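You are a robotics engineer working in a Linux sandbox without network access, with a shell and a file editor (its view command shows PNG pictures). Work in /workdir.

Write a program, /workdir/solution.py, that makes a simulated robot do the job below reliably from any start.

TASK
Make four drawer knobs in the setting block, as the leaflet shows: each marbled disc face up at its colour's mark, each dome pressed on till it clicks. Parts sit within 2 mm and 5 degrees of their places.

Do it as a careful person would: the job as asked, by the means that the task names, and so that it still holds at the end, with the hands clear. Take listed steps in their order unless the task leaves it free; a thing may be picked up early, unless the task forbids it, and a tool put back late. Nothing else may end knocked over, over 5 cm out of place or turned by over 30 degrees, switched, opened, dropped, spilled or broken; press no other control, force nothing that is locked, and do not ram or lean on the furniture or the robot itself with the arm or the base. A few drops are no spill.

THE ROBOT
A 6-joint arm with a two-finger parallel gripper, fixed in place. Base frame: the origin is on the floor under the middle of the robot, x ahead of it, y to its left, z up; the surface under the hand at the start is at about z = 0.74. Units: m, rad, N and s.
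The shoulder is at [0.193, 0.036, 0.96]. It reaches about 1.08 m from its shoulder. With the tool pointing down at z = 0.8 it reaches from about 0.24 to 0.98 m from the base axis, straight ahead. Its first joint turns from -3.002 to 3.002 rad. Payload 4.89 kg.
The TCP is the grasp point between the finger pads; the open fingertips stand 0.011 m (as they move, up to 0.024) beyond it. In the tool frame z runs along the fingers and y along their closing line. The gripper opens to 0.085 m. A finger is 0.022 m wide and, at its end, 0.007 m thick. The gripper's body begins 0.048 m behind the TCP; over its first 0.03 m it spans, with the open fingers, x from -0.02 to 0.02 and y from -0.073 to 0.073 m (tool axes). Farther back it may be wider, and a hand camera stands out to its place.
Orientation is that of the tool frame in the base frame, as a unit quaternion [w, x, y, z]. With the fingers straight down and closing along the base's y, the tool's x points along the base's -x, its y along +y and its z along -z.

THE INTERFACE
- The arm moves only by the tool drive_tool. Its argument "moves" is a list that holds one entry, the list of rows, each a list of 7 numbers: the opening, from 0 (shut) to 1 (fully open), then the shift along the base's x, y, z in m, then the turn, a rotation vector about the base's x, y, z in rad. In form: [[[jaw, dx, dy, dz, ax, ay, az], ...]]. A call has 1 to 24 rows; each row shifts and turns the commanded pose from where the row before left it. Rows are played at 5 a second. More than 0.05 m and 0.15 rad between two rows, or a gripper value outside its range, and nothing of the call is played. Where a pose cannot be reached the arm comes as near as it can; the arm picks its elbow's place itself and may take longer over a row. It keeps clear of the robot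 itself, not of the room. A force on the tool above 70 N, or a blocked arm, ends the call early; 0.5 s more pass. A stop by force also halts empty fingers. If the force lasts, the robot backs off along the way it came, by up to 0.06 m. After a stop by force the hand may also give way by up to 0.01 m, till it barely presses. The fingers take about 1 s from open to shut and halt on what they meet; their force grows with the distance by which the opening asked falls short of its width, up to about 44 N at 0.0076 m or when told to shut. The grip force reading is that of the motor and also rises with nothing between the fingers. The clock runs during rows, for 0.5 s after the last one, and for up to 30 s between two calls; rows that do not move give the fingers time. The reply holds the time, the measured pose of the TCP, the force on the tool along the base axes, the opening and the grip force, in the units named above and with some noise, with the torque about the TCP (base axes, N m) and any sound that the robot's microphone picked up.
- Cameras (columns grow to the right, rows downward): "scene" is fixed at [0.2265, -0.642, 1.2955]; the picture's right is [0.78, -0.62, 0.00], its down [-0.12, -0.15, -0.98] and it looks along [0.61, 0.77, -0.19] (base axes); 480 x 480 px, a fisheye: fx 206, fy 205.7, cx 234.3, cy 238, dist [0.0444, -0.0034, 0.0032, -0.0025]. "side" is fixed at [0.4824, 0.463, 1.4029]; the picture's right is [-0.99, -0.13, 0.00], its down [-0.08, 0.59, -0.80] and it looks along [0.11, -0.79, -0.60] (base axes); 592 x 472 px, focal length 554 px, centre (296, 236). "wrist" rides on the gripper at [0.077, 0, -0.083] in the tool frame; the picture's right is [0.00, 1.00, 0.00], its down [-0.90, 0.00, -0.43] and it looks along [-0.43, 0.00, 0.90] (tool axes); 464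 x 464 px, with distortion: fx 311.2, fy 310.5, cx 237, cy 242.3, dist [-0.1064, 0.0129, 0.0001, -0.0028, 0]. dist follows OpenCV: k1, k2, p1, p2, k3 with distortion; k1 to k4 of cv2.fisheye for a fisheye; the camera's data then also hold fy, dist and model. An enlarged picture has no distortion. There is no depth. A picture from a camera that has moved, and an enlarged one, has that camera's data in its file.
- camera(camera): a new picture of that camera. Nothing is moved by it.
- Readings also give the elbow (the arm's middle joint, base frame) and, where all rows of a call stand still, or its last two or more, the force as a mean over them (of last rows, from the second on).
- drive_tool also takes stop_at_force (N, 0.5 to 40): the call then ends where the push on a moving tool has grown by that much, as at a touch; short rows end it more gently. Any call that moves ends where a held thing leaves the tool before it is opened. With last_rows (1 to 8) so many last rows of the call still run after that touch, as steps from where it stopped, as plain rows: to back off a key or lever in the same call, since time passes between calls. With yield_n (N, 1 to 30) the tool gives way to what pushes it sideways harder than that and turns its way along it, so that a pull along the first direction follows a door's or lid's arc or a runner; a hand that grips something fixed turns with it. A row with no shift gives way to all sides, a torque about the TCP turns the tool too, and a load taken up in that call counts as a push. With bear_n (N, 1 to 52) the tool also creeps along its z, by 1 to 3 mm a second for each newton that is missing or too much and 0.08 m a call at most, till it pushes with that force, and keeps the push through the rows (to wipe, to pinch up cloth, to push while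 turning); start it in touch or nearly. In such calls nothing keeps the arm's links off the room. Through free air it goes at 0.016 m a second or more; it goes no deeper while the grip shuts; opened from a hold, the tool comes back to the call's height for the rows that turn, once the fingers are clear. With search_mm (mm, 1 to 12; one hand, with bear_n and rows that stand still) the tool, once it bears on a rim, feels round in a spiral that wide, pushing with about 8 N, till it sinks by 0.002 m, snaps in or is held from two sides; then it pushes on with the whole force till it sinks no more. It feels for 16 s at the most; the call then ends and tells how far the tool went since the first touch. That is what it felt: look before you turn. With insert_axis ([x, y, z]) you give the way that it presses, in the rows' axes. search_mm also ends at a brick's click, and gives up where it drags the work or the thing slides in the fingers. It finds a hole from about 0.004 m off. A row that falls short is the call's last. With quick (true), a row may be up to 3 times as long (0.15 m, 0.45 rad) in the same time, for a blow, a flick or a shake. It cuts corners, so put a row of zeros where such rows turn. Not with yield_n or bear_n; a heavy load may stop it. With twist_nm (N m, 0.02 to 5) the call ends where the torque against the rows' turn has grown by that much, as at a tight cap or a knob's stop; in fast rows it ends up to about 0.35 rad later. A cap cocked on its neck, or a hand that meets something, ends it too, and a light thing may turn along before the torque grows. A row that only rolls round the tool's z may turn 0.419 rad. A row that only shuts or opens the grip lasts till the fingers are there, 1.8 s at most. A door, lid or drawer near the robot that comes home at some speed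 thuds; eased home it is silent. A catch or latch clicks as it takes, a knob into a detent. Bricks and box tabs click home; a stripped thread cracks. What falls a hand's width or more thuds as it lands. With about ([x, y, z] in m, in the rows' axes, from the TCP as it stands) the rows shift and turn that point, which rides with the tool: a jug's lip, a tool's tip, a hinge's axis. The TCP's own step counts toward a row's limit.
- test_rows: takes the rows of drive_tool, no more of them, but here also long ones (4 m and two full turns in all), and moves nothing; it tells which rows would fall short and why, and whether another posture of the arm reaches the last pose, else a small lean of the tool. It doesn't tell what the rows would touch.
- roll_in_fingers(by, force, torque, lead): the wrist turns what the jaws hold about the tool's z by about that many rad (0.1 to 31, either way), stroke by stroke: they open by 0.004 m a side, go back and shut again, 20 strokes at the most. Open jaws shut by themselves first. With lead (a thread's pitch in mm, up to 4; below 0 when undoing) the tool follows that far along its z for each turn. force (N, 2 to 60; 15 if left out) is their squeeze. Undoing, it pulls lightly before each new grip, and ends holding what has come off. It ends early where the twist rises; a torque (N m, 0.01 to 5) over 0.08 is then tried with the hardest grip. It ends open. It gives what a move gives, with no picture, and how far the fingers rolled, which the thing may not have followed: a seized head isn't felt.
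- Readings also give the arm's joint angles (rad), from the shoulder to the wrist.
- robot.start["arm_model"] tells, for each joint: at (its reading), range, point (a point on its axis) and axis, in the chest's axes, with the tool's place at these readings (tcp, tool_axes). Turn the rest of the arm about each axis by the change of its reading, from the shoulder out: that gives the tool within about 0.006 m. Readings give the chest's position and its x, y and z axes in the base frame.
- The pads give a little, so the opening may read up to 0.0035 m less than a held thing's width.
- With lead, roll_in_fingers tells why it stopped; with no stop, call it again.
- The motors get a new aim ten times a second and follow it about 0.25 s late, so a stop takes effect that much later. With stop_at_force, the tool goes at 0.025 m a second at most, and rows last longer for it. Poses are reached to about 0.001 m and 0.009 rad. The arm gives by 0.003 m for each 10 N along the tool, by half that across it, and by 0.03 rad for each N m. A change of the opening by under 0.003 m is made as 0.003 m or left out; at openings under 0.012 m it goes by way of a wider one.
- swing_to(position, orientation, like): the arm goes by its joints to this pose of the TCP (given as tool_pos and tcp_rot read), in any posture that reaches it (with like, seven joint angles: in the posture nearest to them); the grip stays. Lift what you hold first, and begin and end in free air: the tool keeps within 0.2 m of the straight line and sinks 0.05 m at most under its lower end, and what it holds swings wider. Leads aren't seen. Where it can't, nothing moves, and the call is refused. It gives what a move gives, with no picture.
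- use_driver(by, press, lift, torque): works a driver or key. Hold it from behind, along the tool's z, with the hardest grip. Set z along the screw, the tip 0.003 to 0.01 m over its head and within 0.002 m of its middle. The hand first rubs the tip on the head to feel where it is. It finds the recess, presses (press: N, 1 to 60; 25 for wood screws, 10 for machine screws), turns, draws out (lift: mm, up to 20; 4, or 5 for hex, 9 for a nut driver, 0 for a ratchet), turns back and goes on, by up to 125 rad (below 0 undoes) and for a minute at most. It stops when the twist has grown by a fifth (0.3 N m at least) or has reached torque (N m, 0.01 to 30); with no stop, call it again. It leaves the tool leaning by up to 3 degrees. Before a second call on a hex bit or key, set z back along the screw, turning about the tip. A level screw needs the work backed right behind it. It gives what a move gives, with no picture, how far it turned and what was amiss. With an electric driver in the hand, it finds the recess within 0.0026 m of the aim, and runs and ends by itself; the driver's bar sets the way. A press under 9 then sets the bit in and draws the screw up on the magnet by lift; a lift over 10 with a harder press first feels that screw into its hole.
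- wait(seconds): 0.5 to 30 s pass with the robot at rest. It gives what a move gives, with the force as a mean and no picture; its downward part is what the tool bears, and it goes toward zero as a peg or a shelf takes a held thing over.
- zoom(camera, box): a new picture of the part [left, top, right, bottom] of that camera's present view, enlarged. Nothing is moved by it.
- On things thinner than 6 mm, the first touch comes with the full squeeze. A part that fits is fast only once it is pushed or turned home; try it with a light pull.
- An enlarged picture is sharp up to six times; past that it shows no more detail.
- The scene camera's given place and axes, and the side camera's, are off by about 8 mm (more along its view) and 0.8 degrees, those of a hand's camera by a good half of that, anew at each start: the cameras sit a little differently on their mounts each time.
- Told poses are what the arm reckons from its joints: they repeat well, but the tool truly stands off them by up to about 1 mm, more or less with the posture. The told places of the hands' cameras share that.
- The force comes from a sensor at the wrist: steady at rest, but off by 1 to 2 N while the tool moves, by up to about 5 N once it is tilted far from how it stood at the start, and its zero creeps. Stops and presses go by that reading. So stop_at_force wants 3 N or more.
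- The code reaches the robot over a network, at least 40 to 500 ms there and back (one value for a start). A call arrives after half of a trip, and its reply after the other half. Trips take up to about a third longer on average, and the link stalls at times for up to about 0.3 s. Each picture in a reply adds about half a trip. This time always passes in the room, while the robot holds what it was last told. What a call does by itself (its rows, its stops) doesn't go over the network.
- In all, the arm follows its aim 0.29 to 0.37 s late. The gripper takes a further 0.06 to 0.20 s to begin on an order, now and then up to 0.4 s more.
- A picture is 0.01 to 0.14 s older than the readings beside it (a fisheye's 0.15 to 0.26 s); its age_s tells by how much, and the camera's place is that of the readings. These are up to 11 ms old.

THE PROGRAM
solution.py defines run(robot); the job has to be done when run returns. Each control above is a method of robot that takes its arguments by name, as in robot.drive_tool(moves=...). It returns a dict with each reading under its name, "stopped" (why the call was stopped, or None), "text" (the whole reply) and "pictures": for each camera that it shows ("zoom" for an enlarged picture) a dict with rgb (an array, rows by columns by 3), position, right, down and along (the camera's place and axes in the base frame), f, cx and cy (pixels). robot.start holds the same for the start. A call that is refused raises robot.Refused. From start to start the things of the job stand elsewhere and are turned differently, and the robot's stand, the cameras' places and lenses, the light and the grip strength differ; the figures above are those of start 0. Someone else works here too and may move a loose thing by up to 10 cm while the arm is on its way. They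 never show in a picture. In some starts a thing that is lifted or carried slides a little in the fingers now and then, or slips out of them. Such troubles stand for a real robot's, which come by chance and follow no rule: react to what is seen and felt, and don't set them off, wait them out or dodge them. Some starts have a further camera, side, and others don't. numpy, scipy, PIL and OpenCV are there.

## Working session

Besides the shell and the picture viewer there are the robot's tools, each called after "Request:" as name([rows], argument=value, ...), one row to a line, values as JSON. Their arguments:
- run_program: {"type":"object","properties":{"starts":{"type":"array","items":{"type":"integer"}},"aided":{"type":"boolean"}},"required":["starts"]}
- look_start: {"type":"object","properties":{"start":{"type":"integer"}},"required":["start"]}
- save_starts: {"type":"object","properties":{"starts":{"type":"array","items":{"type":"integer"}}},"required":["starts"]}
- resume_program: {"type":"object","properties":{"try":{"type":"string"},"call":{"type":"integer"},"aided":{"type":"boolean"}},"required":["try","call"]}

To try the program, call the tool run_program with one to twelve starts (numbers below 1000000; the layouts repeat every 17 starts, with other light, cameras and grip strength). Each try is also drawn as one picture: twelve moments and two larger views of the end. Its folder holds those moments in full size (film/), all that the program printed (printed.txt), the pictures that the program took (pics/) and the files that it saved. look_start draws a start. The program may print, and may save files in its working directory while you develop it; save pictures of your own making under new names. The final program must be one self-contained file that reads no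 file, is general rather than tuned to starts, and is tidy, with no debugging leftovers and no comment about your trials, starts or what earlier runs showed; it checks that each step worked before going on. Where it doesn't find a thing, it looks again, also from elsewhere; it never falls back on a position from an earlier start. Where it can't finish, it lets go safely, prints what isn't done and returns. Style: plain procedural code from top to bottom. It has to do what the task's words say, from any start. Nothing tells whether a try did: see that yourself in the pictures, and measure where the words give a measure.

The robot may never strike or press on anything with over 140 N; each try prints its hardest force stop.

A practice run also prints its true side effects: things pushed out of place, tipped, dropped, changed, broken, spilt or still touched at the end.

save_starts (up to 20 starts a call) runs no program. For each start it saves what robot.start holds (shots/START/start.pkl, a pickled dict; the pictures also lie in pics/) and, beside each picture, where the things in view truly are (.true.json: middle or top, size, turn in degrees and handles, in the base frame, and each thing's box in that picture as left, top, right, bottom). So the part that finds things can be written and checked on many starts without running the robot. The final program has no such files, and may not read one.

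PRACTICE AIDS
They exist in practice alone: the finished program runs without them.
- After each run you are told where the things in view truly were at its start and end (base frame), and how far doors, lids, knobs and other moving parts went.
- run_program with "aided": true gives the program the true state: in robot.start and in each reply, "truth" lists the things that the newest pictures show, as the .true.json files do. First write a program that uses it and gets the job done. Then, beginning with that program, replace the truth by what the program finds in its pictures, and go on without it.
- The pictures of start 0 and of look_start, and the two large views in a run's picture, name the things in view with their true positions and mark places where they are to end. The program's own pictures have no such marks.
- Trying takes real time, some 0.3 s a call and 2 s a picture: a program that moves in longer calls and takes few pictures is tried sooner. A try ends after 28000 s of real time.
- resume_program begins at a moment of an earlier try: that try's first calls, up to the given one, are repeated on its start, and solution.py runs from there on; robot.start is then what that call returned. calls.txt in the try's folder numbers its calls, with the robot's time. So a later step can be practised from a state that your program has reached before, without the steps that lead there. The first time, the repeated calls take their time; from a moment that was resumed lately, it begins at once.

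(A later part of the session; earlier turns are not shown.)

View /workdir/runs/024_start147/film.png

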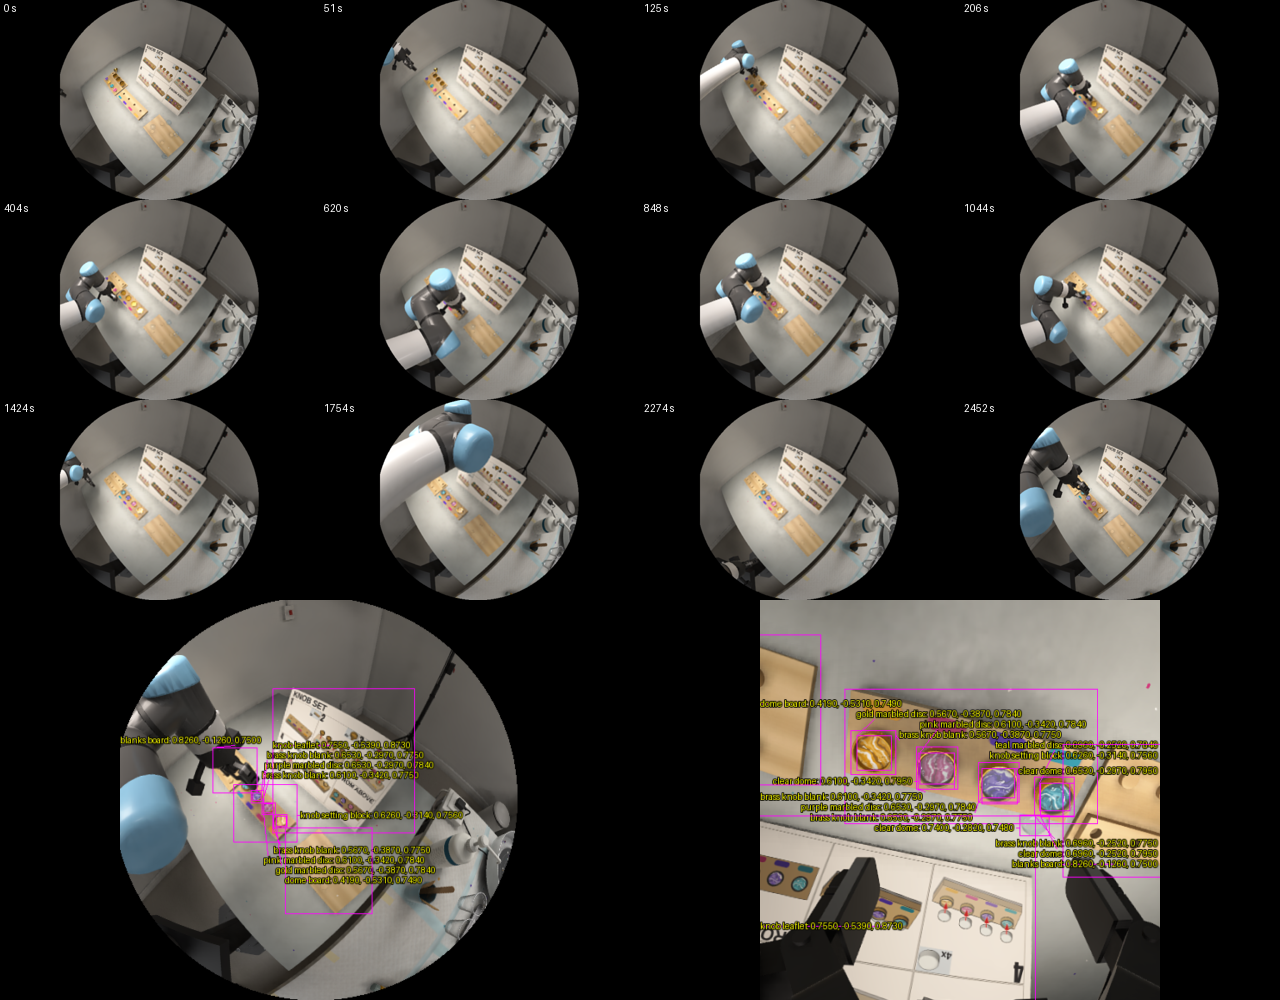

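```bash
cd /workdir && cat src/f_survey.py
```

```text
# ---------------------------------------------------------------- learning the workplace

def on_table(job, place):
    return np.r_[place[:2], job.table]


def open_holes(job, kind='blank'):
    return [hole for hole in range(len(HOLE_X)) if (kind, hole) not in job.done]


def ready_holes(job, kind):
    """The holes where this kind of part comes next."""
    under = {'disc': 'blank', 'dome': 'disc'}.get(kind)
    return [hole for hole in open_holes(job, kind) if under is None or (under, hole) in job.done]


def seek_block(job):
    """Finds the block from high up: first by turning the wrist alone, then from other places."""
    first, out = bearing(job, job.position), flat_distance(job.position, job.shoulder)
    for swing in (0, -0.4, 0.4, -0.8, 0.8):
        position = job.shoulder + heading(first + swing) * (0.48 if swing else np.clip(out, 0.48, 0.7))
        position[2] = job.table + 0.36
        for turn, pitch in ((0, 0.1), (1.1, 0.3), (-1.1, 0.3), (-2.1, 0.2), (0, 0.45), (2.1, 0.2)):
            if travel(job, position, tool_axes(first + swing + turn, pitch)):
                block, score = find_block([wide_view(job)], job.table + BLOCK_HEIGHT, open_holes(job))
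                if score > 0.72:
                    job.block = block
                    return
    raise Setback('the setting block was not found')


def calibrate(job):
    """Finds how the camera truly sits, the block's exact pose and its colours, from four views."""
    stances = ((0.96, 0.2, 0.4, 0), (0, 0.23, 0.48, 0), (0, 0.215, 0.89, 0.5), (-0.96, 0.2, 0.4, 0))
    views = views_round(job, job.block[:3], 0.13, stances)
    model, edges = block_model(open_holes(job)), []
    seeds = [np.r_[place, job.block[3]] for z in (-0.012, -0.006, 0, 0.006, 0.012)
             for place in grid_round(job.block[:3] + z * UP, 0.024, 0.003).reshape(-1, 3)]
    for view in views:
        pose, score = fit_level([view], model, seeds, (0.002, 0.002, 0.003, 0.02), (0.002, 0.001))
        if score < 0.5 or len(views) < len(stances):
            raise Setback('the setting block is not where it was seen')
        edges.append(nearest_edges(view, model, pose, 2))
    fit = least_squares(
        lambda x: np.concatenate([edge_errors(make_view(view.picture, x[:6]), model, x[6:], found)
                                  for view, found in zip(views, edges)]),
        np.r_[job.mount, job.block], loss='cauchy', f_scale=0.4, x_scale=1e-3).x
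    views = [make_view(view.picture, fit[:6]) for view in views]
    if min(support([view], model, fit[None, 6:], 0.0005)[0] for view in views) < 0.5:
        raise Setback('the views of the setting block do not agree')
    job.mount, job.block, job.table = fit[:6], fit[6:], fit[8] - BLOCK_HEIGHT
    marks = [face_of(views, np.r_[from_frame(job.block, (x, MARK_Y, 0)), UP], 0.005)[0] for x in HOLE_X]
    job.colours = max(itertools.permutations(HUES),
                      key=lambda names: sum(mark[name] for mark, name in zip(marks, names)))


def map_work(job, spread):
    """Finds the leaflet and the two boards round the block."""
    way, centre = bearing(job, job.block), on_table(job, job.block)
    out = max(0.5, flat_distance(centre, job.shoulder) - 0.15)
    far, near = [], []
    for swings, pitch, views in (((-1, 0, 1), 0.45, far), ((1, 0, -1), 0.12, near)):
        for swing in swings:
            position = on_table(job, job.shoulder) + heading(way + 0.3 * swing) * out + 0.36 * UP
            if travel(job, position, tool_axes(way + spread * swing, pitch)):
                views.append(wide_view(job))
    leaflet, score = find_leaflet(far or near, centre + 0.15 * heading(way), way)
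    job.leaflet = leaflet if score > 0.45 else None
    outlines = []
    for _ in PEGS:
        outline, score = find_outline(near + far, centre, 0.5, np.arange(0, math.pi, 0.12), [centre, *outlines])
        if score < 0.35:
            raise Setback('a board was not found')
        outlines.append(outline)
    job.boards = name_boards(near + far, outlines)


def find_block_again(job):
    """Looks where the block is now; tells whether it has been moved."""
    corners = rectangle(BLOCK_X, BLOCK_Y)
    before = from_frame(job.block, corners)
    views = views_round(job, job.block[:3], 0.26, ((0, 0.36, 0.3, 0.05),))
    block, score = find_block(views, job.block[2], open_holes(job))
    if score > 0.6:
        job.block = block
    else:
        seek_block(job)
    views = views_round(job, job.block[:3], 0.14, ((0, 0.26, 0.25, 0.05),))
    job.block, _ = fit_level(views, block_model(open_holes(job)), [job.block], (0.003, 0.003, 0, 0.02),
                             (0.002, 0.001))
    return flat_distance(before, from_frame(job.block, corners)).max() > 0.002


def look_over(job, kind, centre):
    """Notes the boards and loose parts round a place; gives the likely parts of one kind."""
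    set_gap(job, FULL_GAP)
    views = views_round(job, centre, 0.18, ((0.64, 0.35, 0.45, 0.2), (-0.64, 0.35, 0.45, 0.2)))
    for name, board in job.boards.items():
        if flat_distance(board, centre) < 0.12:
            others = [job.block] + [pose for other, pose in job.boards.items() if other != name]
            outline, score = find_outline(views, board[:3], 0.15, board[3] + np.arange(-0.6, 0.61, 0.12), others)
            if score > 0.4:
                job.boards[name], _ = fit_level(views, board_model(name), [outline], (0.002, 0.002, 0, 0.02),
                                                (0.002, 0.001))
    job.loose = [part for part in job.loose if flat_distance(part[1], centre) > 0.2]
    likely = []
    for sought in [k for k in SHAPES if k == kind or (HOME[k] == HOME[kind] and open_holes(job, k))]:
        found = [(pose, max(score, support_past_block(job, views, sought, pose, 0.001))
                  - doubt_at(job, views, sought, pose))
                 for pose, score in spot_parts(views, sought, centre, 0.19)]
        found.sort(key=lambda entry: -entry[1])
        job.loose += [(sought, pose) for pose, score in found[:len(open_holes(job, sought))] if score > 0.56]
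        if sought == kind:
            likely = [(0.25 * failures_at(job, pose) - score, pose) for pose, score in found if score > 0.44]
    return [pose for _, pose in sorted(likely, key=lambda entry: entry[0])]


def doubt_at(job, views, kind, pose):
    """What speaks against a part that seems to lie here: other things in its place, or its looks."""
    if job.leaflet is not None:
        x, y, _ = to_frame(job.leaflet, pose[:3])
        if abs(x) < LEAFLET_HALF_WIDTH + 0.3 * y and y > -0.005:
            return 1.0
    others = [other for _, other in job.loose] + [seated_pose(job, *entry) for entry in job.done if entry[0] == kind]
    if any(flat_distance(pose, other) < 0.016 for other in others):
        return 1.0
    sunk = sunk_by(job, kind, pose) - (0.017 if kind == 'blank' else 0.004)
    doubt = np.clip(20 * max(hover_of(job, kind, pose) - 0.004, sunk), 0, 0.3)
    if over_cup(job, pose):
        doubt += 1.0 if kind == 'disc' else 0.15
    if kind == 'disc':
        shares = face_of(views, pose)[0]
        doubt += 0.3 * all(abs(facing(view, pose)) < 0.4 for view in views)
        doubt -= 0.3 * min(max(shares[job.colours[hole]] for hole in open_holes(job, kind)), 0.6)
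    return doubt


def over_cup(job, place):
    return any(flat_distance(place, seated_pose(job, *entry)) < 0.011 for entry in job.done)


def failures_at(job, place):
    return sum(flat_distance(place, other) < 0.02 for other in job.failures)


def hover_of(job, kind, pose):
    """How far a part in this pose would float over what bears it; below zero if sunk into it."""
    shape = SHAPES[kind]
    ring = heading(np.arange(36) * math.pi / 18) @ frame_about(pose[3:]).T
    points = np.concatenate([pose[:3] + (radius * ring + height * pose[3:]) / 1000
                             for radius, height in shape.body + (shape.stem or [(8, -1000 * shape.half)])])
    return least_gap(job, points)


def sunk_by(job, kind, pose):
    """How deep a part in this pose would be sunk into something, not just touching its side."""
    shifts = np.pad(grid_round(0 * UP, 0.003, 0.003).reshape(-1, 3), ((0, 0), (0, 3)))
    return -max(hover_of(job, kind, pose + shift) for shift in shifts)


def support_past_block(job, views, kind, pose, tolerance):
    """The support for a part, in which the edges that the block hides count for little."""
    whole = part_model(kind, 72)

    def model(view, poses):
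        points, along, tint = whole(view, poses)
        rise = (job.block[2] - points[..., 2:]) / (view.eye[2] - points[..., 2:])
        hidden = (rise > 0) & (room_round_block(job, points + rise * (view.eye - points))[..., None] < 0)
        return points, along * np.where(hidden, 0.25, 1), tint
    return support(views, model, pose[None], tolerance)[0]


def dome_way_up(job, views, pose):
    """Tells a dome's top from its base, by a further view from across its axis and by how it would rest."""
    if abs(pose[5]) > 0.5:
        views = views + views_round(job, pose[:3], 0.045, [(0, 0.22, 1.05, 0.4)])
    else:
        views = views + views_round(job, pose[:3] + 0.018 * pose[3:], 0.045, [(0, 0.21, 0, 0)])
    first = fit_part(views, 'dome', seeds_round('dome', pose))
    twin = np.r_[first[0][:3] + 2 * np.mean(SHAPES['dome'].wall) * first[0][3:], -first[0][3:]]
    return max(first, fit_part(views, 'dome', twin[None], FINE),
               key=lambda fit: fit[1] - 30 * min(abs(hover_of(job, 'dome', fit[0])), 0.004))


def disc_way_up(job, views, first, rough):
    """Tells a disc's marbled face from its plain back; gives its fit and the holes that it may belong to."""
    plain = [without_marbling(view, rough[:3]) for view in views]
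    level = [grid_round(on_table(job, rough) + (floor + SHAPES['disc'].half) * UP, 0.015, 0.0015)
             for floor in (0, BOARD_HEIGHT, PEG_TOP, BLOCK_HEIGHT)]
    pose, score = max(first, fit_part(plain, 'disc', seeds_round('disc', rough), FINE),
                      fit_part(views, 'disc', poses_from(level, UP), (0.001, 0.001, 0.001, 0, 0, 0)),
                      key=lambda fit: fit[1])
    if sum(facing(view, pose) for view in views) < 0:
        pose = pose * (1, 1, 1, -1, -1, -1)
    shares, marbling = face_of([max(views, key=lambda view: facing(view, pose))], pose)
    colour = max(shares, key=shares.get)
    if marbling > 0.5 and 0.3 < shares[colour] < 0.97:
        return pose, score, [job.colours.index(colour)]
    return pose * (1, 1, 1, -1, -1, -1), score, open_holes(job, 'disc') if score > 0.72 and marbling < 0.7 else []


def inspect(job, kind, rough):
    """Looks closely at what may be a part; gives its exact pose and its hole, or None."""
    set_gap(job, FULL_GAP)
    views = views_round(job, rough[:3], 0.045, ((-0.64, 0.225, 0.7, 0), (0.64, 0.225, 0.7, 0)))
    job.loose = [part for part in job.loose if flat_distance(part[1], rough) > 0.02]
    pose, score = fit_part(views, kind, seeds_round(kind, rough), FINE if kind == 'disc' else COARSE)
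    holes = open_holes(job, kind)
    if kind == 'dome' and max(score, support_past_block(job, views, kind, pose, 0.0003)) > 0.45:
        pose, score = dome_way_up(job, views, pose)
    if kind == 'disc':
        pose, score, holes = disc_way_up(job, views, (pose, score), rough)
    if abs(pose[5]) > math.cos(0.07):
        pose[3:] = UP * np.sign(pose[5])
    hover = hover_of(job, kind, pose)
    if -0.002 < hover < 0:
        pose[2] -= hover
    holes = [hole for hole in holes if hole in ready_holes(job, kind)]
    deepest = CUP_DEPTH + 0.001 if over_cup(job, pose) else 0.017
    if room_round_block(job, pose) < 0.04:
        score = max(score, support_past_block(job, views, kind, pose, 0.0003))
    if score < 0.55 or sunk_by(job, kind, pose) > deepest or not holes:
        return None
    hole = max(holes, key=lambda hole: flat_distance(pose, seated_pose(job, kind, hole)))
    return SimpleNamespace(kind=kind, pose=pose, hole=hole)


def bare_spot(job):
    """A stretch of the table that has been seen to be free, for setting parts down."""
    if job.spot is not None and room_round(job, job.spot) > 0.06:
        return job.spot
    for spot in free_spots(job):
        with contextlib.suppress(Setback):
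            if shows_bare_table(views_round(job, spot, 0.05, ((0, 0.26, 0.1, 0),))[0], spot):
                job.spot = spot
                return spot
    raise Setback('there is no free place on the table')
```

```bash
cd /workdir && cat src/g_task.py
```

```text
# ---------------------------------------------------------------- grasping
# A grip is the pose of the held part in the tool's frame.

def tool_poses(grips, middle, axis, tilt=0.0):
    """For each grip, the poses of the tool all round an axis that bring the part's middle to a
    place, with the part leaning by tilt from that axis."""
    leans = np.arctan2(grips[:, 3], grips[:, 5]) + tilt
    spins = turn_of(np.arange(36)[:, None] * math.pi / 18 * UP)
    axes = frame_about(axis) @ spins @ turn_of(-leans[:, None] * (0, 1, 0))[:, None]
    positions = middle - (axes @ grips[:, None, :3, None])[..., 0]
    return positions.reshape(-1, 3), axes.reshape(-1, 3, 3)


def possible_grips(kind, leans):
    """Grips with enough of the part's wall between the pads, and what each falls short of the best."""
    shape = SHAPES[kind]
    tip, wall = fingertip(2 * shape.radius), np.linspace(*shape.wall, 41)
    wanted, best_depth = min(0.9 * np.ptp(wall), 0.0075), {'blank': 0.009, 'disc': 0.0037, 'dome': 0}[kind]
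    grips, costs = [], []
    for lean, x, depth in itertools.product(leans, (0, -0.004, 0.004, -0.008, 0.008, -0.01, 0.01),
                                            np.arange(-0.0003, 0.009, 0.001)):
        axis, centre = np.array([math.sin(lean), 0, -math.cos(lean)]), np.array([x, 0, tip - depth])
        line = centre + (wall - wall.mean())[:, None] * axis
        held = np.mean((abs(line[:, 0]) < PAD_HALF_WIDTH) & (line[:, 2] < tip)) * np.ptp(wall)
        if held > 0.65 * wanted:
            grips.append(np.r_[centre - wall.mean() * axis, axis])
            costs.append(4 * max(1 - held / wanted, 0) + (x / 0.007) ** 2 + 30 * abs(depth - best_depth))
    return np.array(grips), np.array(costs)


def holding_costs(job, kind, positions, axes, place):
    costs = pose_costs(job, positions, axes, 2 * SHAPES[kind].radius, place)
    return costs + 2 * (1 + axes[:, 2, 2]) + np.where(abs(axes[:, 2, 1]) < 0.45, 2 * abs(axes[:, 2, 1]), np.inf)


def seating_poses(job, part, grips, spare=0.0):
    """Poses of the tool at which the part is far enough in to be let go, with their costs."""
    short = {'blank': 0, 'disc': CUP_DEPTH + 0.004, 'dome': 0.0012}[part.kind]
    middle = seated_pose(job, part.kind, part.hole)[:3] + short * UP
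    positions, axes = tool_poses(grips, middle, UP)
    return positions, axes, holding_costs(job, part.kind, positions + spare * UP, axes, middle)


def resting_poses(job, kind, grips, spot, tilt):
    """Poses of the tool at which the part touches the table with a tilt, with their costs."""
    middle = spot + resting_height(kind, tilted_axes(tilt, 1)[0]) * UP
    positions, axes = tool_poses(grips, middle, UP, tilt)
    return positions, axes, holding_costs(job, kind, positions, axes, spot)


def ways_to_rest(job, spot):
    """Sets of poses of the tool at which the held part may be let go, with their costs; the best set first."""
    if abs(job.grip[4]) > 0.9:
        on_rim = np.r_[job.grip[:3], -UP]
        positions, axes = tool_poses(on_rim[None], spot + SHAPES[job.held].radius * UP, UP)
        askew = abs(axes[:, :, 0] @ heading(bearing(job, spot)))
        yield positions, axes, holding_costs(job, job.held, positions, axes, spot) + 2 * askew
        return
    look_at_grip(job)
    for tilt in (*RESTING_TILTS[job.held], 2.0, 2.5, math.pi):
        choices = [resting_poses(job, job.held, job.grip[None], spot, way) for way in (tilt, -tilt)]
        yield map(np.concatenate, zip(*choices))


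def reach_for(job, part):
    """Brings the open hand over a part so that it can be seated or, failing that, set down nearer
    to upright.  Gives the pose to shut at and whether the part can then be seated, or None."""
    tilt = angle_between(part.pose[3:], UP)
    limit = {'blank': 0.8, 'disc': 0.01, 'dome': 0.27}[part.kind]
    for resting in (None, *[t for t in RESTING_TILTS[part.kind] if t < tilt - 0.1], tilt):
        leans = np.arange(-24, 24) * math.pi / 24
        if resting is None:
            leans = leans[(abs(leans) < limit) & (abs(leans) > tilt - 1.27)]
        else:
            leans = leans[(abs(abs(leans) - tilt) < 1.27) & (abs(abs(leans) - resting) < 1.27)]
        if not len(leans):
            continue
        grips, costs = possible_grips(part.kind, leans)
        if resting is None:
            after = seating_poses(job, part, grips)[2]
        else:
            after = np.min([resting_poses(job, part.kind, grips, bare_spot(job), way)[2]
                            for way in {resting, -resting}], 0)
        costs += after.reshape(len(grips), -1).min(1)
        grips, costs = grips[np.isfinite(costs)], costs[np.isfinite(costs)]
        if not len(grips):
            continue
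        positions, axes = tool_poses(grips, part.pose[:3], part.pose[3:])
        spins = len(positions) // len(grips)
        costs = np.repeat(costs, spins) + holding_costs(job, part.kind, positions, axes, part.pose)
        costs += rng.random(len(costs)) * failures_at(job, part.pose)
        best = travel_to_best(job, positions + 0.05 * way_out(axes), axes, costs, then=positions)
        if best is not None:
            job.grip = grips[best // spins]
            return positions[best], axes[best], resting is None
    return None


def way_out(axes):
    """The most upward way along the faces of the pads."""
    return unit(UP - axes[..., 1] * axes[..., 2:, 1])


def shut_on(job, kind, width):
    set_gap(job, 0.0)
    if abs(job.reading['finger_gap'] - width) > 0.0025:
        set_gap(job, width + PLAY)
        raise Setback(f'the {kind} was not gripped as planned')
    job.held, job.held_width = kind, width


def take_by_faces(job, part):
    """Takes a dome that has rolled against something by its top and base."""
    width, yaw = 2 * SHAPES['dome'].half, math.atan2(part.pose[4], part.pose[3])
    side, pitch, x = np.array(list(itertools.product((-1, 1), (0, -0.3, 0.3), (0, -0.005, 0.005)))).T
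    axes = np.array([tool_axes(*way) for way in zip(yaw + side * math.pi / 2, pitch)])
    middles = np.outer(x, (1, 0, 0)) + (0, 0, fingertip(width) - 0.007)
    positions = part.pose[:3] - (axes @ middles[..., None])[..., 0]
    costs = pose_costs(job, positions, axes, width + PLAY, part.pose) + abs(pitch) + 100 * abs(x)
    best = travel_to_best(job, positions, axes, costs)
    if best is None:
        raise Setback('there is no room to take a dome')
    set_gap(job, width + 2 * PLAY)
    if move_straight(job, positions[best], axes[best], 0.002, stop_at_force=4):
        raise Setback('the fingers do not get down beside the dome')
    job.grip = np.r_[middles[best], 0, -side[best], 0]
    shut_on(job, 'dome', width)
    move_straight(job, job.aim + 0.016 * UP, pace=0.004)


def pick_up(job, part):
    """Takes a part; tells whether it is held so that it can be seated."""
    width, plan = 2 * SHAPES[part.kind].radius, reach_for(job, part)
    if plan is None and part.kind == 'dome' and abs(part.pose[5]) < 0.3:
        take_by_faces(job, part)
        return False
    if plan is None:
        raise Setback(f'there is no room to take a {part.kind}')
    position, axes, seatable = plan
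    seeds = poses_from(grid_round(part.pose[:3], 0.002, 0.001), part.pose[3:])
    pose, score = fit_part([view_of(job, part.pose[:3], 0.04)], part.kind, seeds, (0.0007, 0.0007, 0, 0, 0, 0))
    if score < (0.55 if failures_at(job, part.pose) < 2 else 0.35) or flat_distance(pose, part.pose) > 0.003:
        raise Setback(f'the {part.kind} is no longer where it was')
    position = position + pose[:3] - part.pose[:3]
    set_gap(job, width + PLAY)
    feel_floor = part.kind == 'disc' and least_gap(job, position + finger_points(width) @ axes.T - 0.002 * UP) < 0
    for height, pace in ((0.018, 0.005), (-0.004 if feel_floor else 0.0, 0.002)):
        if move_straight(job, position + height * way_out(axes), axes, pace, stop_at_force=4):
            if job.position[2] - position[2] > 0.002 or flat_distance(job.position, position) > 0.002:
                raise Setback(f'the fingers do not get down beside the {part.kind}')
            move_straight(job, job.aim + 0.0012 * UP)
    trim(job, position)
    job.grip[:3] = (pose[:3] - job.position) @ job.axes * (1, 0, 1)
    shut_on(job, part.kind, width)
    x, y, z = to_frame(job.block, pose[:3])
    if part.kind == 'disc' and 0 < z < 0.006 and abs(y) < 0.038 and abs(x) < BLOCK_X[1]:
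        clear_of_cups = from_frame(job.block, (x, math.copysign(0.038, y), z + 0.0008))
        move_straight(job, job.aim + clear_of_cups - pose[:3], pace=0.002, stop_at_force=5)
    move_straight(job, job.aim + 0.016 * UP, pace=0.004)
    return seatable


def look_at_grip(job):
    """Measures how the part sits between the pads; tells whether it has slid."""
    view = view_of(job, job.position + job.axes @ job.grip[:3], 0.034)
    view.eye, view.axes = (view.eye - job.position) @ job.axes, job.axes.T @ view.axes
    kept, kept_score = fit_part([view], job.held, job.grip[None], (0.0007, 0.0005, 0, 0, 0, 0), held_model)
    reach, step = (0.004, 0.0008) if job.held == 'disc' else (0.009, 0.0015)
    middles = grid_round(0 * UP, reach, step)[..., [0, 2, 1]] + job.grip[:3]
    axes = turn_of(np.arange(-6, 7)[:, None] * (0, 0.12, 0)) @ job.grip[3:]
    slid, slid_score = fit_part([view], job.held, poses_from(middles, axes),
                                (0.0007, 0.0005, 0.0007, 0.05, 0, 0.05), held_model)
    margin = 0.2 if job.held == 'dome' else 0.1
    if np.linalg.norm(kept - job.grip) < 0.0018 and kept_score > max(slid_score - margin, 0.4):
        job.grip = kept
        return False
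    if slid_score > 0.6 and job.held != 'dome':
        job.grip = slid
    return True


def let_go(job):
    """Opens the fingers just clear of the part and draws them off it."""
    width, job.held = job.reading['finger_gap'], None
    set_gap(job, min(width + PLAY, FULL_GAP))
    move_straight(job, job.aim + 0.025 * way_out(job.axes), pace=0.006)


def put_down(job):
    """Sets the held part on a bare stretch of the table, as near to upright as the grip allows."""
    kind, spot, job.begun = job.held, bare_spot(job), None
    for positions, axes, costs in ways_to_rest(job, spot + 0.001 * UP):
        best = travel_to_best(job, positions, axes, costs)
        if best is None:
            continue
        if not (move_straight(job, positions[best] + 0.01 * UP, axes[best], 0.005, stop_at_force=5)
                or move_straight(job, positions[best] - 0.01 * UP, pace=0.001, stop_at_force=3)):
            job.spot = None
            break
        pose = np.r_[job.position + job.axes @ job.grip[:3], job.axes @ job.grip[3:]]
        job.last_seen = pose[:3]
        job.loose.append((kind, pose))
        let_go(job)
        return pose
    raise Setback(f'there is no place to set the {kind} down')


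# ---------------------------------------------------------------- assembling

def mouth_of(job, hole, cup):
    """Where the middle of a hole's mouth is expected, or that of the rim of the cup in it."""
    return from_frame(job.block, (HOLE_X[hole], 0, 2 * SHAPES['blank'].half - HOLE_DEPTH if cup else 0))


def find_mouth(job, hole, cup):
    """The middle of a mouth as seen from here, or None; and the view of it."""
    expected = mouth_of(job, hole, cup)
    places, view = grid_round(expected, 0.004, 0.001).reshape(-1, 3), view_of(job, expected, 0.036)
    if cup:
        half = SHAPES['blank'].half * UP
        pose, score = fit_part([view], 'blank', poses_from(places - half, UP), (0.001, 0.001, 0, 0, 0, 0),
                               near_side_model)
        mouth = pose[:3] + half
    else:
        pose, score = fit_level([view], line_model([circle(0 * UP, HOLE_RADIUS, 40)]),
                                np.pad(places, ((0, 0), (0, 1))), (0.001, 0.001, 0, 0), (0.001, 0.0003))
        mouth = pose[:3]
    return (mouth, view) if score > 0.5 and flat_distance(mouth, expected) < 0.004 else (None, view)


def carry_beside(job, hole, axes):
    """Carries the part along the block's side to its hole, so that it passes over no other."""
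    x, y, _ = to_frame(job.block, job.position + job.axes @ job.grip[:3])
    side = math.copysign(LANE, y if abs(y) > 0.6 * LANE else to_frame(job.block, job.shoulder)[1])
    stops = [HOLE_X[hole]] if abs(y) > 0.6 * LANE else [np.clip(x, -0.15, 0.15), HOLE_X[hole]]
    if abs(x - HOLE_X[hole]) > max(0.03, 0.6 * abs(y)):
        for stop in stops:
            travel(job, raised(job, from_frame(job.block, (stop, side, 0)) - axes @ job.grip[:3], axes), axes)


def hold_over(job, part):
    """Brings the held part low over its mouth, so far ahead that the camera sees the mouth past it."""
    shape, cup = SHAPES[part.kind], part.kind != 'blank'
    positions, axes, costs = seating_poses(job, part, job.grip[None], spare=0.004)
    if np.isfinite(costs.min()):
        carry_beside(job, part.hole, axes[costs.argmin()])
    camera, back = axes @ (job.camera_place - job.grip[:3]), unit(axes[:, :, 0] * (1, 1, 0))
    height = 0.022 + shape.half
    shadow = (height + shape.wall[0]) * (camera * back).sum(1) / camera[:, 2]
    ahead = np.maximum(shape.radius + (0.003 if cup else 0.011) - shadow, 0 if cup else 0.002)
    middles = mouth_of(job, part.hole, cup) + height * UP - ahead[:, None] * back
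    if travel_to_best(job, middles - axes @ job.grip[:3], axes, costs, then=positions) is None:
        raise Setback('there is no room at the setting block')


def lower_into(job, entry, axes, depth):
    """Lowers the tool through the place where the part enters; tells whether it got deep enough."""
    move_straight(job, entry + 0.015 * UP, axes, 0.006)
    if not move_straight(job, entry + (0.003 - min(depth, 0)) * UP, pace=0.004, stop_at_force=4):
        trim(job, entry, sideways_only=True)
        move_straight(job, job.aim - (max(depth, 0) + 0.006) * UP, pace=0.0012, stop_at_force=4)
    if job.held != 'disc' and -0.004 < entry[2] - job.position[2] < depth - 0.0018:
        drive(job, [np.zeros(6)] * 5, bear_n=10, search_mm=4, insert_axis=[0, 0, -1])
    return entry[2] - job.position[2] > depth - 0.0018


def seat(job, part):
    """Lowers the held part into its hole or cup and lets it go there."""
    shape = SHAPES[part.kind]
    for _ in range(3):
        job.begun = part.hole
        hold_over(job, part)
        if look_at_grip(job) and part.kind == 'dome':
            raise Setback('the dome slid in the fingers')
        mouth, _ = find_mouth(job, part.hole, part.kind != 'blank')
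        if mouth is None:
            find_block_again(job)
            continue
        axis = job.axes @ job.grip[3:]
        axes = turn_of(unit(np.cross(axis, UP)) * angle_between(axis, UP)) @ job.axes
        foot = axes @ (job.grip[:3] - shape.half * job.grip[3:])
        free = (finger_points(2 * shape.radius) @ axes[2]).min() - foot[2]
        depth = min(free, {'blank': HOLE_DEPTH, 'disc': CUP_DEPTH, 'dome': 0.0038}[part.kind])
        if np.isinf(holding_costs(job, part.kind, (mouth - foot + (0.004 - depth) * UP)[None], axes[None], mouth)[0]):
            continue
        if lower_into(job, mouth - foot, axes, depth):
            if part.kind == 'disc':
                move_straight(job, job.aim + 0.0006 * UP)
                trim(job, mouth - foot)
            job.last_seen = mouth
            let_go(job)
            return
        move_straight(job, job.aim + 0.02 * UP, pace=0.004)
    raise Setback(f'the {part.kind} does not go in')


def hand_over(job, rim, gap, height):
    """Poses of the upright hand with its fingertips a height over a rim, with their costs."""
    positions, axes = tool_poses(np.array([[0, 0, fingertip(gap) + height, *-UP]]), rim, UP)
    return positions, axes, pose_costs(job, positions, axes, gap, rim)


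def look_into(job, hole):
    """Brings the empty hand over a cup; gives the middle of its rim and the view of it."""
    for _ in range(3):
        expected = mouth_of(job, hole, True)
        positions, axes, costs = hand_over(job, expected, 0.0, 0.015)
        if travel_to_best(job, expected - axes @ (0.025, 0, 0.1), axes, costs, then=positions) is None:
            raise Setback('there is no room at the setting block')
        rim, view = find_mouth(job, hole, True)
        if rim is not None:
            return rim, view
        if not find_block_again(job):
            break
    raise Setback('a blank is not in its hole')


def touch(job, place):
    """Feels for a top with the shut fingers; gives how much higher than the place it lies."""
    set_gap(job, 0.0)
    position = place + fingertip(0) * UP
    move_straight(job, position + 0.03 * UP)
    if not move_straight(job, position + 0.005 * UP, pace=0.003, stop_at_force=4):
        move_straight(job, position - 0.006 * UP, pace=0.0012, stop_at_force=4)
    return job.position[2] - position[2]


def sweep_rim(job, rim):
    """Narrows the fingers just over a rim, from two sides, so that a part lying askew on it drops in."""
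    wide, narrow = 0.056, 0.035
    move_straight(job, job.aim + 0.025 * UP, pace=0.006)
    set_gap(job, wide)
    for _ in range(2):
        positions, axes, costs = hand_over(job, rim, narrow, 0.001)
        best = travel_to_best(job, positions, axes, costs + 20 * abs(axes[:, :, 1] @ job.axes[:, 1]))
        if best is None:
            return
        if move_straight(job, positions[best], axes[best], 0.003, stop_at_force=4):
            move_straight(job, job.aim + 0.002 * UP)
        set_gap(job, narrow)
        set_gap(job, wide)


def feel_top(job, kind, hole, highest):
    """Sets the fingertips on the part in a cup, righting it if it stands too high; gives a view of it."""
    for last in (False, False, True):
        rim, view = look_into(job, hole)
        top = np.r_[rim[:2], seated_pose(job, kind, hole)[2] + SHAPES[kind].half]
        height = touch(job, top)
        if height < -0.0026:
            raise Setback(f'there is no {kind} in the cup')
        if height < highest:
            return top, view
        if not last:
            sweep_rim(job, rim)
    raise Setback(f'the {kind} does not lie flat in its cup')


def check_disc(job, hole):
    top, view = feel_top(job, 'disc', hole, 0.0015)
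    move_straight(job, job.aim + 0.02 * UP, pace=0.006)
    shares, marbling = face_of([view], np.r_[top, UP], 0.01)
    if marbling < 0.3 or shares[job.colours[hole]] < 0.15:
        raise Setback(f'no {job.colours[hole]} marbled face shows in its cup')


def press_dome(job, hole):
    """Presses a dome down with the shut fingers, a little harder each time, till it clicks."""
    unloaded = job.force
    feel_top(job, 'dome', hole, 0.0035)
    for _ in range(20):
        if hole in job.clicked or job.force[2] - unloaded[2] > 55:
            break
        drive(job, [np.r_[-0.0005 * UP, 0 * UP]] * 4 + [np.zeros(6)] * 2)
    move_straight(job, job.aim + 0.04 * UP, pace=0.008)
    if hole not in job.clicked:
        raise Setback('a dome did not click')


def places_to_seek(job, kind):
    """Where a part was last, its board, where parts fell or were seen, and the table round about."""
    def round_about(place, distance):
        return place[:3] + distance * heading(bearing(job, place) + np.array([0, 2, 1, 3]) * math.pi / 2)

    if job.last_seen is not None:
        place, job.last_seen = job.last_seen, None
        yield place
    yield job.boards[HOME[kind]]
    yield from reversed(job.falls)
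    yield from [pose for other, pose in job.loose if other == kind]
    yield job.boards[HOME[kind]]
    for place in (*reversed(job.falls), job.boards[HOME[kind]]):
        yield from round_about(place, 0.14)
    for place in (job.block, *job.boards.values()):
        yield from (place, *round_about(place, 0.22))


def find_part(job, kind):
    """Finds a loose part.  If there is none, it may have fallen into its place, which is looked at next."""
    searched = []
    for place in places_to_seek(job, kind):
        if all(flat_distance(place, other) > 0.06 for other in searched) and room_inside(job, place[:3], job.block) > 0:
            searched.append(place)
            with contextlib.suppress(Setback):
                for rough in look_over(job, kind, on_table(job, place))[:3]:
                    job.failures.append(rough)
                    part = inspect(job, kind, rough)
                    if part:
                        job.failures.pop()
                        return part
    job.setbacks += 4
    job.begun = int(rng.choice(ready_holes(job, kind)))
    job.last_seen = mouth_of(job, job.begun, False)
    raise Setback(f'no {kind} was found')


def fetch(job, kind):
    """Finds a loose part and takes it so that it can be seated, turning it upright if need be."""
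    part = find_part(job, kind)
    for _ in range(5):
        job.last_seen = part.pose[:3]
        try:
            if pick_up(job, part):
                return part
        except Setback:
            job.failures.append(part.pose)
            raise
        part = inspect(job, kind, put_down(job)) or find_part(job, kind)
    raise Setback(f'the {kind} did not come to lie upright')


def fit_one(job, kind):
    """Fits one more part to its knob and checks it there; one that fell right there is checked first."""
    if job.begun is None or flat_distance(job.last_seen, mouth_of(job, job.begun, False)) > 0.025:
        job.begun = None
        seat(job, fetch(job, kind))
    hole, job.begun = job.begun, None
    {'blank': look_into, 'disc': check_disc, 'dome': press_dome}[kind](job, hole)
    job.done.append((kind, hole))
    job.last_seen = None


def free_hand(job):
    """After a setback: lifts the hand clear and sets down what it still holds."""
    for _ in range(3):
        with contextlib.suppress(Setback, job.robot.Refused):
            move_straight(job, raised(job, job.aim, job.axes), pace=0.008)
            if not job.held:
                return
            put_down(job)
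    with contextlib.suppress(Setback, job.robot.Refused):
        move_straight(job, on_table(job, job.aim), pace=0.003, stop_at_force=4)
        let_go(job)


def new_job(robot):
    """All that is known, filled in as the work goes on."""
    start = robot.start
    job = SimpleNamespace(
        robot=robot, lens=start['pictures']['wrist'], mount=np.zeros(6), opening=1.0, table=0.74,
        shoulder=np.add(start['chest position'], start['arm_model']['point'][0]),
        block=None, colours=None, leaflet=None, boards={}, spot=None, loose=[], done=[],
        aim=np.array(start['tool_pos']), held=None, held_width=None, grip=None, clicked=set(),
        setbacks=0, failures=[], falls=[], last_seen=None, begun=None)
    note_reading(job, start)
    camera = make_view(job.lens, job.mount)
    job.camera_place, job.camera_axes = (camera.eye - job.position) @ job.axes, job.axes.T @ camera.axes
    return job


def survey(job):
    for spread in (0.4, 0.7, 0.3, 0.9):
        try:
            seek_block(job)
            calibrate(job)
            map_work(job, spread)
            return
        except (Setback, job.robot.Refused) as setback:
            print(f'Looking again: {setback}.')


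def fit_all(job, kind):
    while ready_holes(job, kind) and job.setbacks < 15:
        try:
            fit_one(job, kind)
        except (Setback, job.robot.Refused) as setback:
            print(f'Trying again: {setback}.')
            job.setbacks += 1
            free_hand(job)
    job.setbacks, job.failures, job.falls, job.last_seen, job.begun = 0, [], [], None, None


def stand_clear(job):
    free_hand(job)
    with contextlib.suppress(Setback, job.robot.Refused):
        set_gap(job, FULL_GAP)
        views_round(job, job.block[:3], 0.14, ((0, 0.28, 0.35, 0.05),))


def run(robot):
    job = new_job(robot)
    survey(job)
    if job.boards:
        for kind in SHAPES:
            fit_all(job, kind)
        stand_clear(job)
    missing = [f'{kind} of knob {hole + 1}' for kind in SHAPES for hole in open_holes(job, kind)]
    print('Not done: ' + ', '.join(missing) + '.' if missing else 'All four knobs are made.')
```

```bash
cd /workdir && cat src/e_arm.py
```

```text
# ---------------------------------------------------------------- moving and looking

def note_reading(job, reading):
    job.reading = reading
    job.position = np.array(reading['tool_pos'])
    job.axes = Rotation.from_quat(np.roll(reading['tcp_rot'], -1)).as_matrix()
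    job.force = np.array(reading.get('mean force', reading['contact_force']))


def drive(job, steps, **options):
    """Plays steps (shift and turn) with the present grip; tells whether they were stopped.

    The tool stands up to a joint's step off the commanded place, so that is kept track of as aim."""
    for first in range(0, len(steps), 24):
        way = np.cumsum(steps[first:first + 24], 0).round(4)
        rows = [[job.opening, *step] for step in np.diff(way, axis=0, prepend=0).tolist()]
        note_reading(job, job.robot.drive_tool(moves=[rows], **options))
        if any(word in str(job.reading.get('heard')) for word in ('snap', 'click')):
            job.clicked |= {hole for hole in ready_holes(job, 'dome')
                            if flat_distance(job.position, seated_pose(job, 'dome', hole)) < 0.02}
        job.aim = job.aim + way[-1, :3]
        miss = job.position - job.aim
        job.aim += miss * np.where(abs(miss) > 0.0015, 1, 0.2 * way.any())
        if job.held and job.reading['finger_gap'] < job.held_width - 0.006:
            job.last_seen, job.held = job.position, None
            job.falls.append(job.position)
            raise Setback('the part slipped from the fingers')
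        if job.reading['stopped'] or 'out of reach' in job.reading['text']:
            return True
    return False


def rest(job, rows=2):
    drive(job, [np.zeros(6)] * rows)


def set_gap(job, gap):
    if job.opening != gap / FULL_GAP:
        job.opening = gap / FULL_GAP
        rest(job, 1)


def steps_through(positions, axes):
    return list(np.c_[np.diff(positions, axis=0), rotvec_of(axes[1:] @ axes[:-1].transpose(0, 2, 1))])


def straight_steps(shift, turn=0 * UP, pace=0.02):
    count = math.ceil(max(np.linalg.norm(shift) / pace, np.linalg.norm(turn) / 0.1, 1e-6))
    return [np.r_[shift, turn] / count] * count


def move_straight(job, position, axes=None, pace=0.02, **options):
    """Goes to a pose along a line, by pace a row; tells whether it was stopped on the way."""
    turn = 0 * UP if axes is None else rotvec_of(axes @ job.axes.T)
    return drive(job, straight_steps(position - job.aim, turn, pace), **options)


def trim(job, position, sideways_only=False):
    """Brings the tool over a place with the wrist joints alone, whose steps are the finest."""
    for _ in range(3):
        knee, end, _ = arm_posture(job, job.position[None], job.axes[None])[1][0]
        joints = unit(np.array([job.position - HAND_LENGTH * job.axes[:, 2], end]) - knee)
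        levers = np.cross(joints, job.position - knee)
        counts = np.rint(np.linalg.lstsq(levers.T[:2], (position - job.position)[:2])[0] / JOINT_STEP)
        turns = np.clip(counts, -4, 4) * (1, not sideways_only) * JOINT_STEP
        if not turns.any():
            return
        drive(job, [np.r_[turns @ levers, turns @ joints]])


def in_reach(job, steps):
    reply = job.robot.test_rows(moves=[[[job.opening, *map(float, step)] for step in steps]])
    return 'fall short' not in reply['text']


def bearing(job, place):
    return math.atan2(place[1] - job.shoulder[1], place[0] - job.shoulder[0])


def tool_axes(yaw, pitch=0.0):
    """The tool pointing down, the camera behind it as seen along yaw, the fingers pitched ahead."""
    return turn_of(np.multiply.outer(yaw, UP)) @ turn_of((0, math.pi - pitch, 0))


def polar_pose(job, position, axes):
    """Bearing, distance and height, the tool's yaw from that bearing, and its lean."""
    lean = unit(np.cross(-UP, axes[:, 2])) * angle_between(-UP, axes[:, 2])
    behind = turn_of(-lean) @ axes[:, 0]
    yaw, way = math.atan2(-behind[1], -behind[0]), bearing(job, position)
    return np.r_[way, flat_distance(position, job.shoulder), position[2], wrap(yaw - way),
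                 lean @ turn_of(yaw * UP)]


def arc_to(job, position, axes, count):
    """Poses on the way round the robot from where the tool is to another pose."""
    way = np.linspace(polar_pose(job, job.aim, job.axes), polar_pose(job, position, axes), count + 1)
    positions = job.shoulder * (1, 1, 0) + heading(way[:, 0]) * way[:, 1:2] + way[:, 2:3] * UP
    return positions, turn_of((way[:, :1] + way[:, 3:4]) * UP) @ turn_of(way[:, 4:]) @ tool_axes(0.0)


def safe_heights(job, positions, axes):
    """The heights of the TCP at which the hand clears all parts and the block.

    A part is carried no higher than it has to be, so that it stays near if it falls."""
    gap = job.reading['finger_gap']
    balls = np.r_[hand_balls(gap), np.pad(finger_points(gap), ((0, 0), (0, 1)))]
    depth = (balls[:, 3] - axes[..., 2, :] @ balls[:, :3].T).max(-1)
    if not job.held:
        return job.table + TRAVEL_HEIGHT + depth
    depth = np.maximum(depth, resting_height(job.held, axes @ job.grip[3:]) - axes[..., 2, :] @ job.grip[:3])
    columns = columns_of(job)
    near = column_gaps(columns, positions + axes @ job.grip[:3])[0] < 0.04
    return np.maximum((near * columns[:, 6]).max(-1), job.table + LOOSE_HEIGHT) + 0.01 + depth


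def raised(job, positions, axes):
    return positions + np.maximum(safe_heights(job, positions, axes) - positions[..., 2], 0)[..., None] * UP


def travel(job, position, axes, then=None):
    """Goes to a pose, or to the safe height over it, if that and the place then are in reach; tells if it did."""
    goal = raised(job, position, axes)
    positions, turns = arc_to(job, goal, axes, 20)
    hand, columns = hand_balls(job.reading['finger_gap']), columns_of(job)
    for lift in np.arange(0, 0.3, 0.01):
        level = safe_heights(job, positions, turns).max() + lift
        positions[:, 2] = np.maximum(positions[:, 2], level)
        balls = positions[:, None] + hand[:, :3] @ turns.transpose(0, 2, 1)
        if np.isfinite(closeness(columns, balls, hand[:, 3] + 0.01)
                       + closeness(columns, arm_posture(job, positions, turns)[1], np.full(3, 0.07))).all():
            break
    arc, rise, sink = steps_through(positions, turns), positions[0] - job.aim, goal - positions[-1]
    ends = [np.r_[shift, 0 * UP] for shift in (rise, sink, (position if then is None else then) - goal)]
    if not in_reach(job, ends[:1] + arc + ends[1:]):
        return False
    lengths = np.linalg.norm(np.reshape(arc, (-1, 2, 3)), axis=-1).max(0) * len(arc)
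    positions, turns = arc_to(job, goal, axes, math.ceil(max(*lengths / (0.02 if job.held else 0.03, 0.12), 1)))
    positions[:, 2] = np.maximum(positions[:, 2], level)
    steps, still = steps_through(positions, turns), [np.zeros(6)]
    if rise[2] > 0.0005:
        steps = straight_steps(rise) + still + steps
    if sink[2] < -0.0005:
        steps += still + straight_steps(sink)
    if drive(job, steps + still) and job.reading['stopped']:
        raise Setback('the arm met something on its way')
    return np.linalg.norm(goal - job.position) < 0.006


def travel_to_best(job, positions, axes, costs, then=None):
    """Travels to the cheapest of some poses that the arm can reach; gives its index, or None."""
    costs = costs.copy()
    for _ in range(10):
        best = costs.argmin()
        if np.isinf(costs[best]):
            break
        if travel(job, positions[best], axes[best], None if then is None else then[best]):
            return best
        costs[np.linalg.norm(axes - axes[best], axis=(1, 2)) < 0.3] = np.inf
    return None


def wide_view(job):
    rows, columns = job.lens['rgb'].shape[:2]
    return make_view(job.robot.zoom(camera='wrist', box=[0, 0, columns, rows])['pictures']['zoom'], job.mount)


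def view_of(job, place, reach):
    """An enlarged view of what lies within reach of a place."""
    lens = job.lens
    local = ((place - job.position) @ job.axes - job.camera_place) @ job.camera_axes
    matrix = np.array([[lens['f'], 0, lens['cx']], [0, lens.get('fy', lens['f']), lens['cy']], [0, 0, 1]])
    pixel = cv2.projectPoints(local[None], 0 * UP, 0 * UP, matrix, lens.get('dist'))[0].ravel()
    size = np.array(lens['rgb'].shape[1::-1])
    half = np.clip(reach * lens['f'] / local[2], size.max() / 12, size.min() / 2)
    pixel = np.clip(pixel, half, size - half)
    box = [int(value) for value in (*(pixel - half), *(pixel + half))]
    return make_view(job.robot.zoom(camera='wrist', box=box)['pictures']['zoom'], job.mount)


def views_round(job, place, reach, stances):
    """Views of a place, each as near as there is room to its stance: the turn from the robot's
    line of sight, the camera's distance, its slant from straight above, and the tool's pitch."""
    turns = np.arange(-14, 15) * 0.16
    yaws, used, views = bearing(job, place) + turns, {}, []
    for turn, distance, slant, pitch in stances:
        axes = tool_axes(yaws, pitch)
        eyes = place + distance * (math.cos(slant) * UP - math.sin(slant) * heading(yaws))
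        positions = raised(job, eyes - axes @ job.camera_place, axes)
        costs = pose_costs(job, positions, axes, job.reading['finger_gap'], place) + abs(turns - turn)
        best = travel_to_best(job, positions, axes, costs + used.get(slant, 0))
        if best is not None:
            used[slant] = used.get(slant, 0) + 4 * np.maximum(1 - abs(turns - turns[best]), 0)
            views.append(view_of(job, place, reach))
    if len(views) < min(len(stances), 2):
        raise Setback('there is no room to look')
    return views
```

```bash
cd /workdir; cat dev/zl.py; cat dev/off126.py; ls runs/024_start147/pics | wc -l; ls runs/024_start147/pics | tail -4; cat dev/show.py
```

```text
import json,glob,sys,numpy as np
r,a,b=sys.argv[1],int(sys.argv[2]),int(sys.argv[3])
calls=[l.split() for l in open(f'runs/{r}/calls.txt')]
z=[c for c in calls if c[3]=='zoom']
fs=sorted(glob.glob(f'runs/{r}/pics/*zoom*.json'),key=lambda f:int(f.split('/')[-1].split('_')[0]))
for i,(c,f) in enumerate(zip(z,fs)):
    if a<=i<b:
        d=json.load(open(f)); p=np.array(d['position']); al=np.array(d['along']); q=p+al*(0.76-p[2])/al[2]
        print(f"{i} c{c[0]} {float(c[1]):.0f}s z{p[2]:.2f} {q[0]:.2f},{q[1]:.2f} f{round(d['f'])}",end=' | ')
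exec(open('/workdir/dev/data.py').read())
R='020_start126'
job=SimpleNamespace(mount=np.zeros(6),table=.74,block=None,done=[],boards={},leaflet=None,loose=[],failures=[],opening=1.0,shoulder=np.array([.193,.036,.96]))
Q=[]
def views_round(job,place,reach,st): return [zview(R,Q.pop(0),job.mount) for _ in st]
def wide_view(job): return zview(R,Q.pop(0),job.mount)
def travel(*a): return True
job.block,_=find_block([zview(R,3,job.mount)],.772,range(4))
Q[:]=range(4,14); calibrate(job); map_work(job,.4)
job.done=[(k,h) for k in ('blank','disc') for h in range(4)]
def ps(p): return '%s tilt %.0f'%((p[:3]*1000).round(1),np.degrees(angle_between(p[3:],UP)))
_fp=fit_part
def fit_part(v,k,*a,**kw):
    r=_fp(v,k,*a,**kw); print('    fit',len(v),ps(r[0]),'%.2f hover %.1f'%(r[1],1000*hover_of(job,k,r[0]))); return r
def centre(n): return on_plane(zview(R,n,job.mount),np.array([231.5,231.5]),job.table)
job.done+=[('dome',h) for h in (0,1,3)]; P=np.array([.474,-.601,.757])
_d=doubt_at
def doubt_at(job,views,kind,pose):
    r=_d(job,views,kind,pose)
    if flat_distance(pose,P)<.015: print('   rough',ps(pose),'score %.2f doubt %.2f'%(support(views,part_model(kind,40),pose[None],.001)[0],r))
    return r
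for ov,ins in ((126,0),(130,0),(135,137),(143,0),(151,0),(155,0),(191,193)):
    Q[:]=[ov,ov+1]; job.loose=[]; L=look_over(job,'dome',centre(ov)); print(ov,[ps(p) for p in L[:3]])
    L=[p for p in L if flat_distance(p,P)<.02]
    if L and ins:
        Q[:]=[ins,ins+1,ins+2]; part=inspect(job,'dome',L[0]); print('  ->',part and ps(part.pose))
1024
996_zoom.json
996_zoom.png
999_zoom.json
999_zoom.png
exec(open('/workdir/dev/data.py').read())
# show.py ncol size run n n n [run n n]
ims=[]
for a in sys.argv[3:]:
    if '_' in a: r=a
    else: ims.append(label(zview(r,int(a),np.zeros(6)).rgb,r.split('start')[-1]+':'+a))
sheet(ims,int(sys.argv[1]),int(sys.argv[2]))
```

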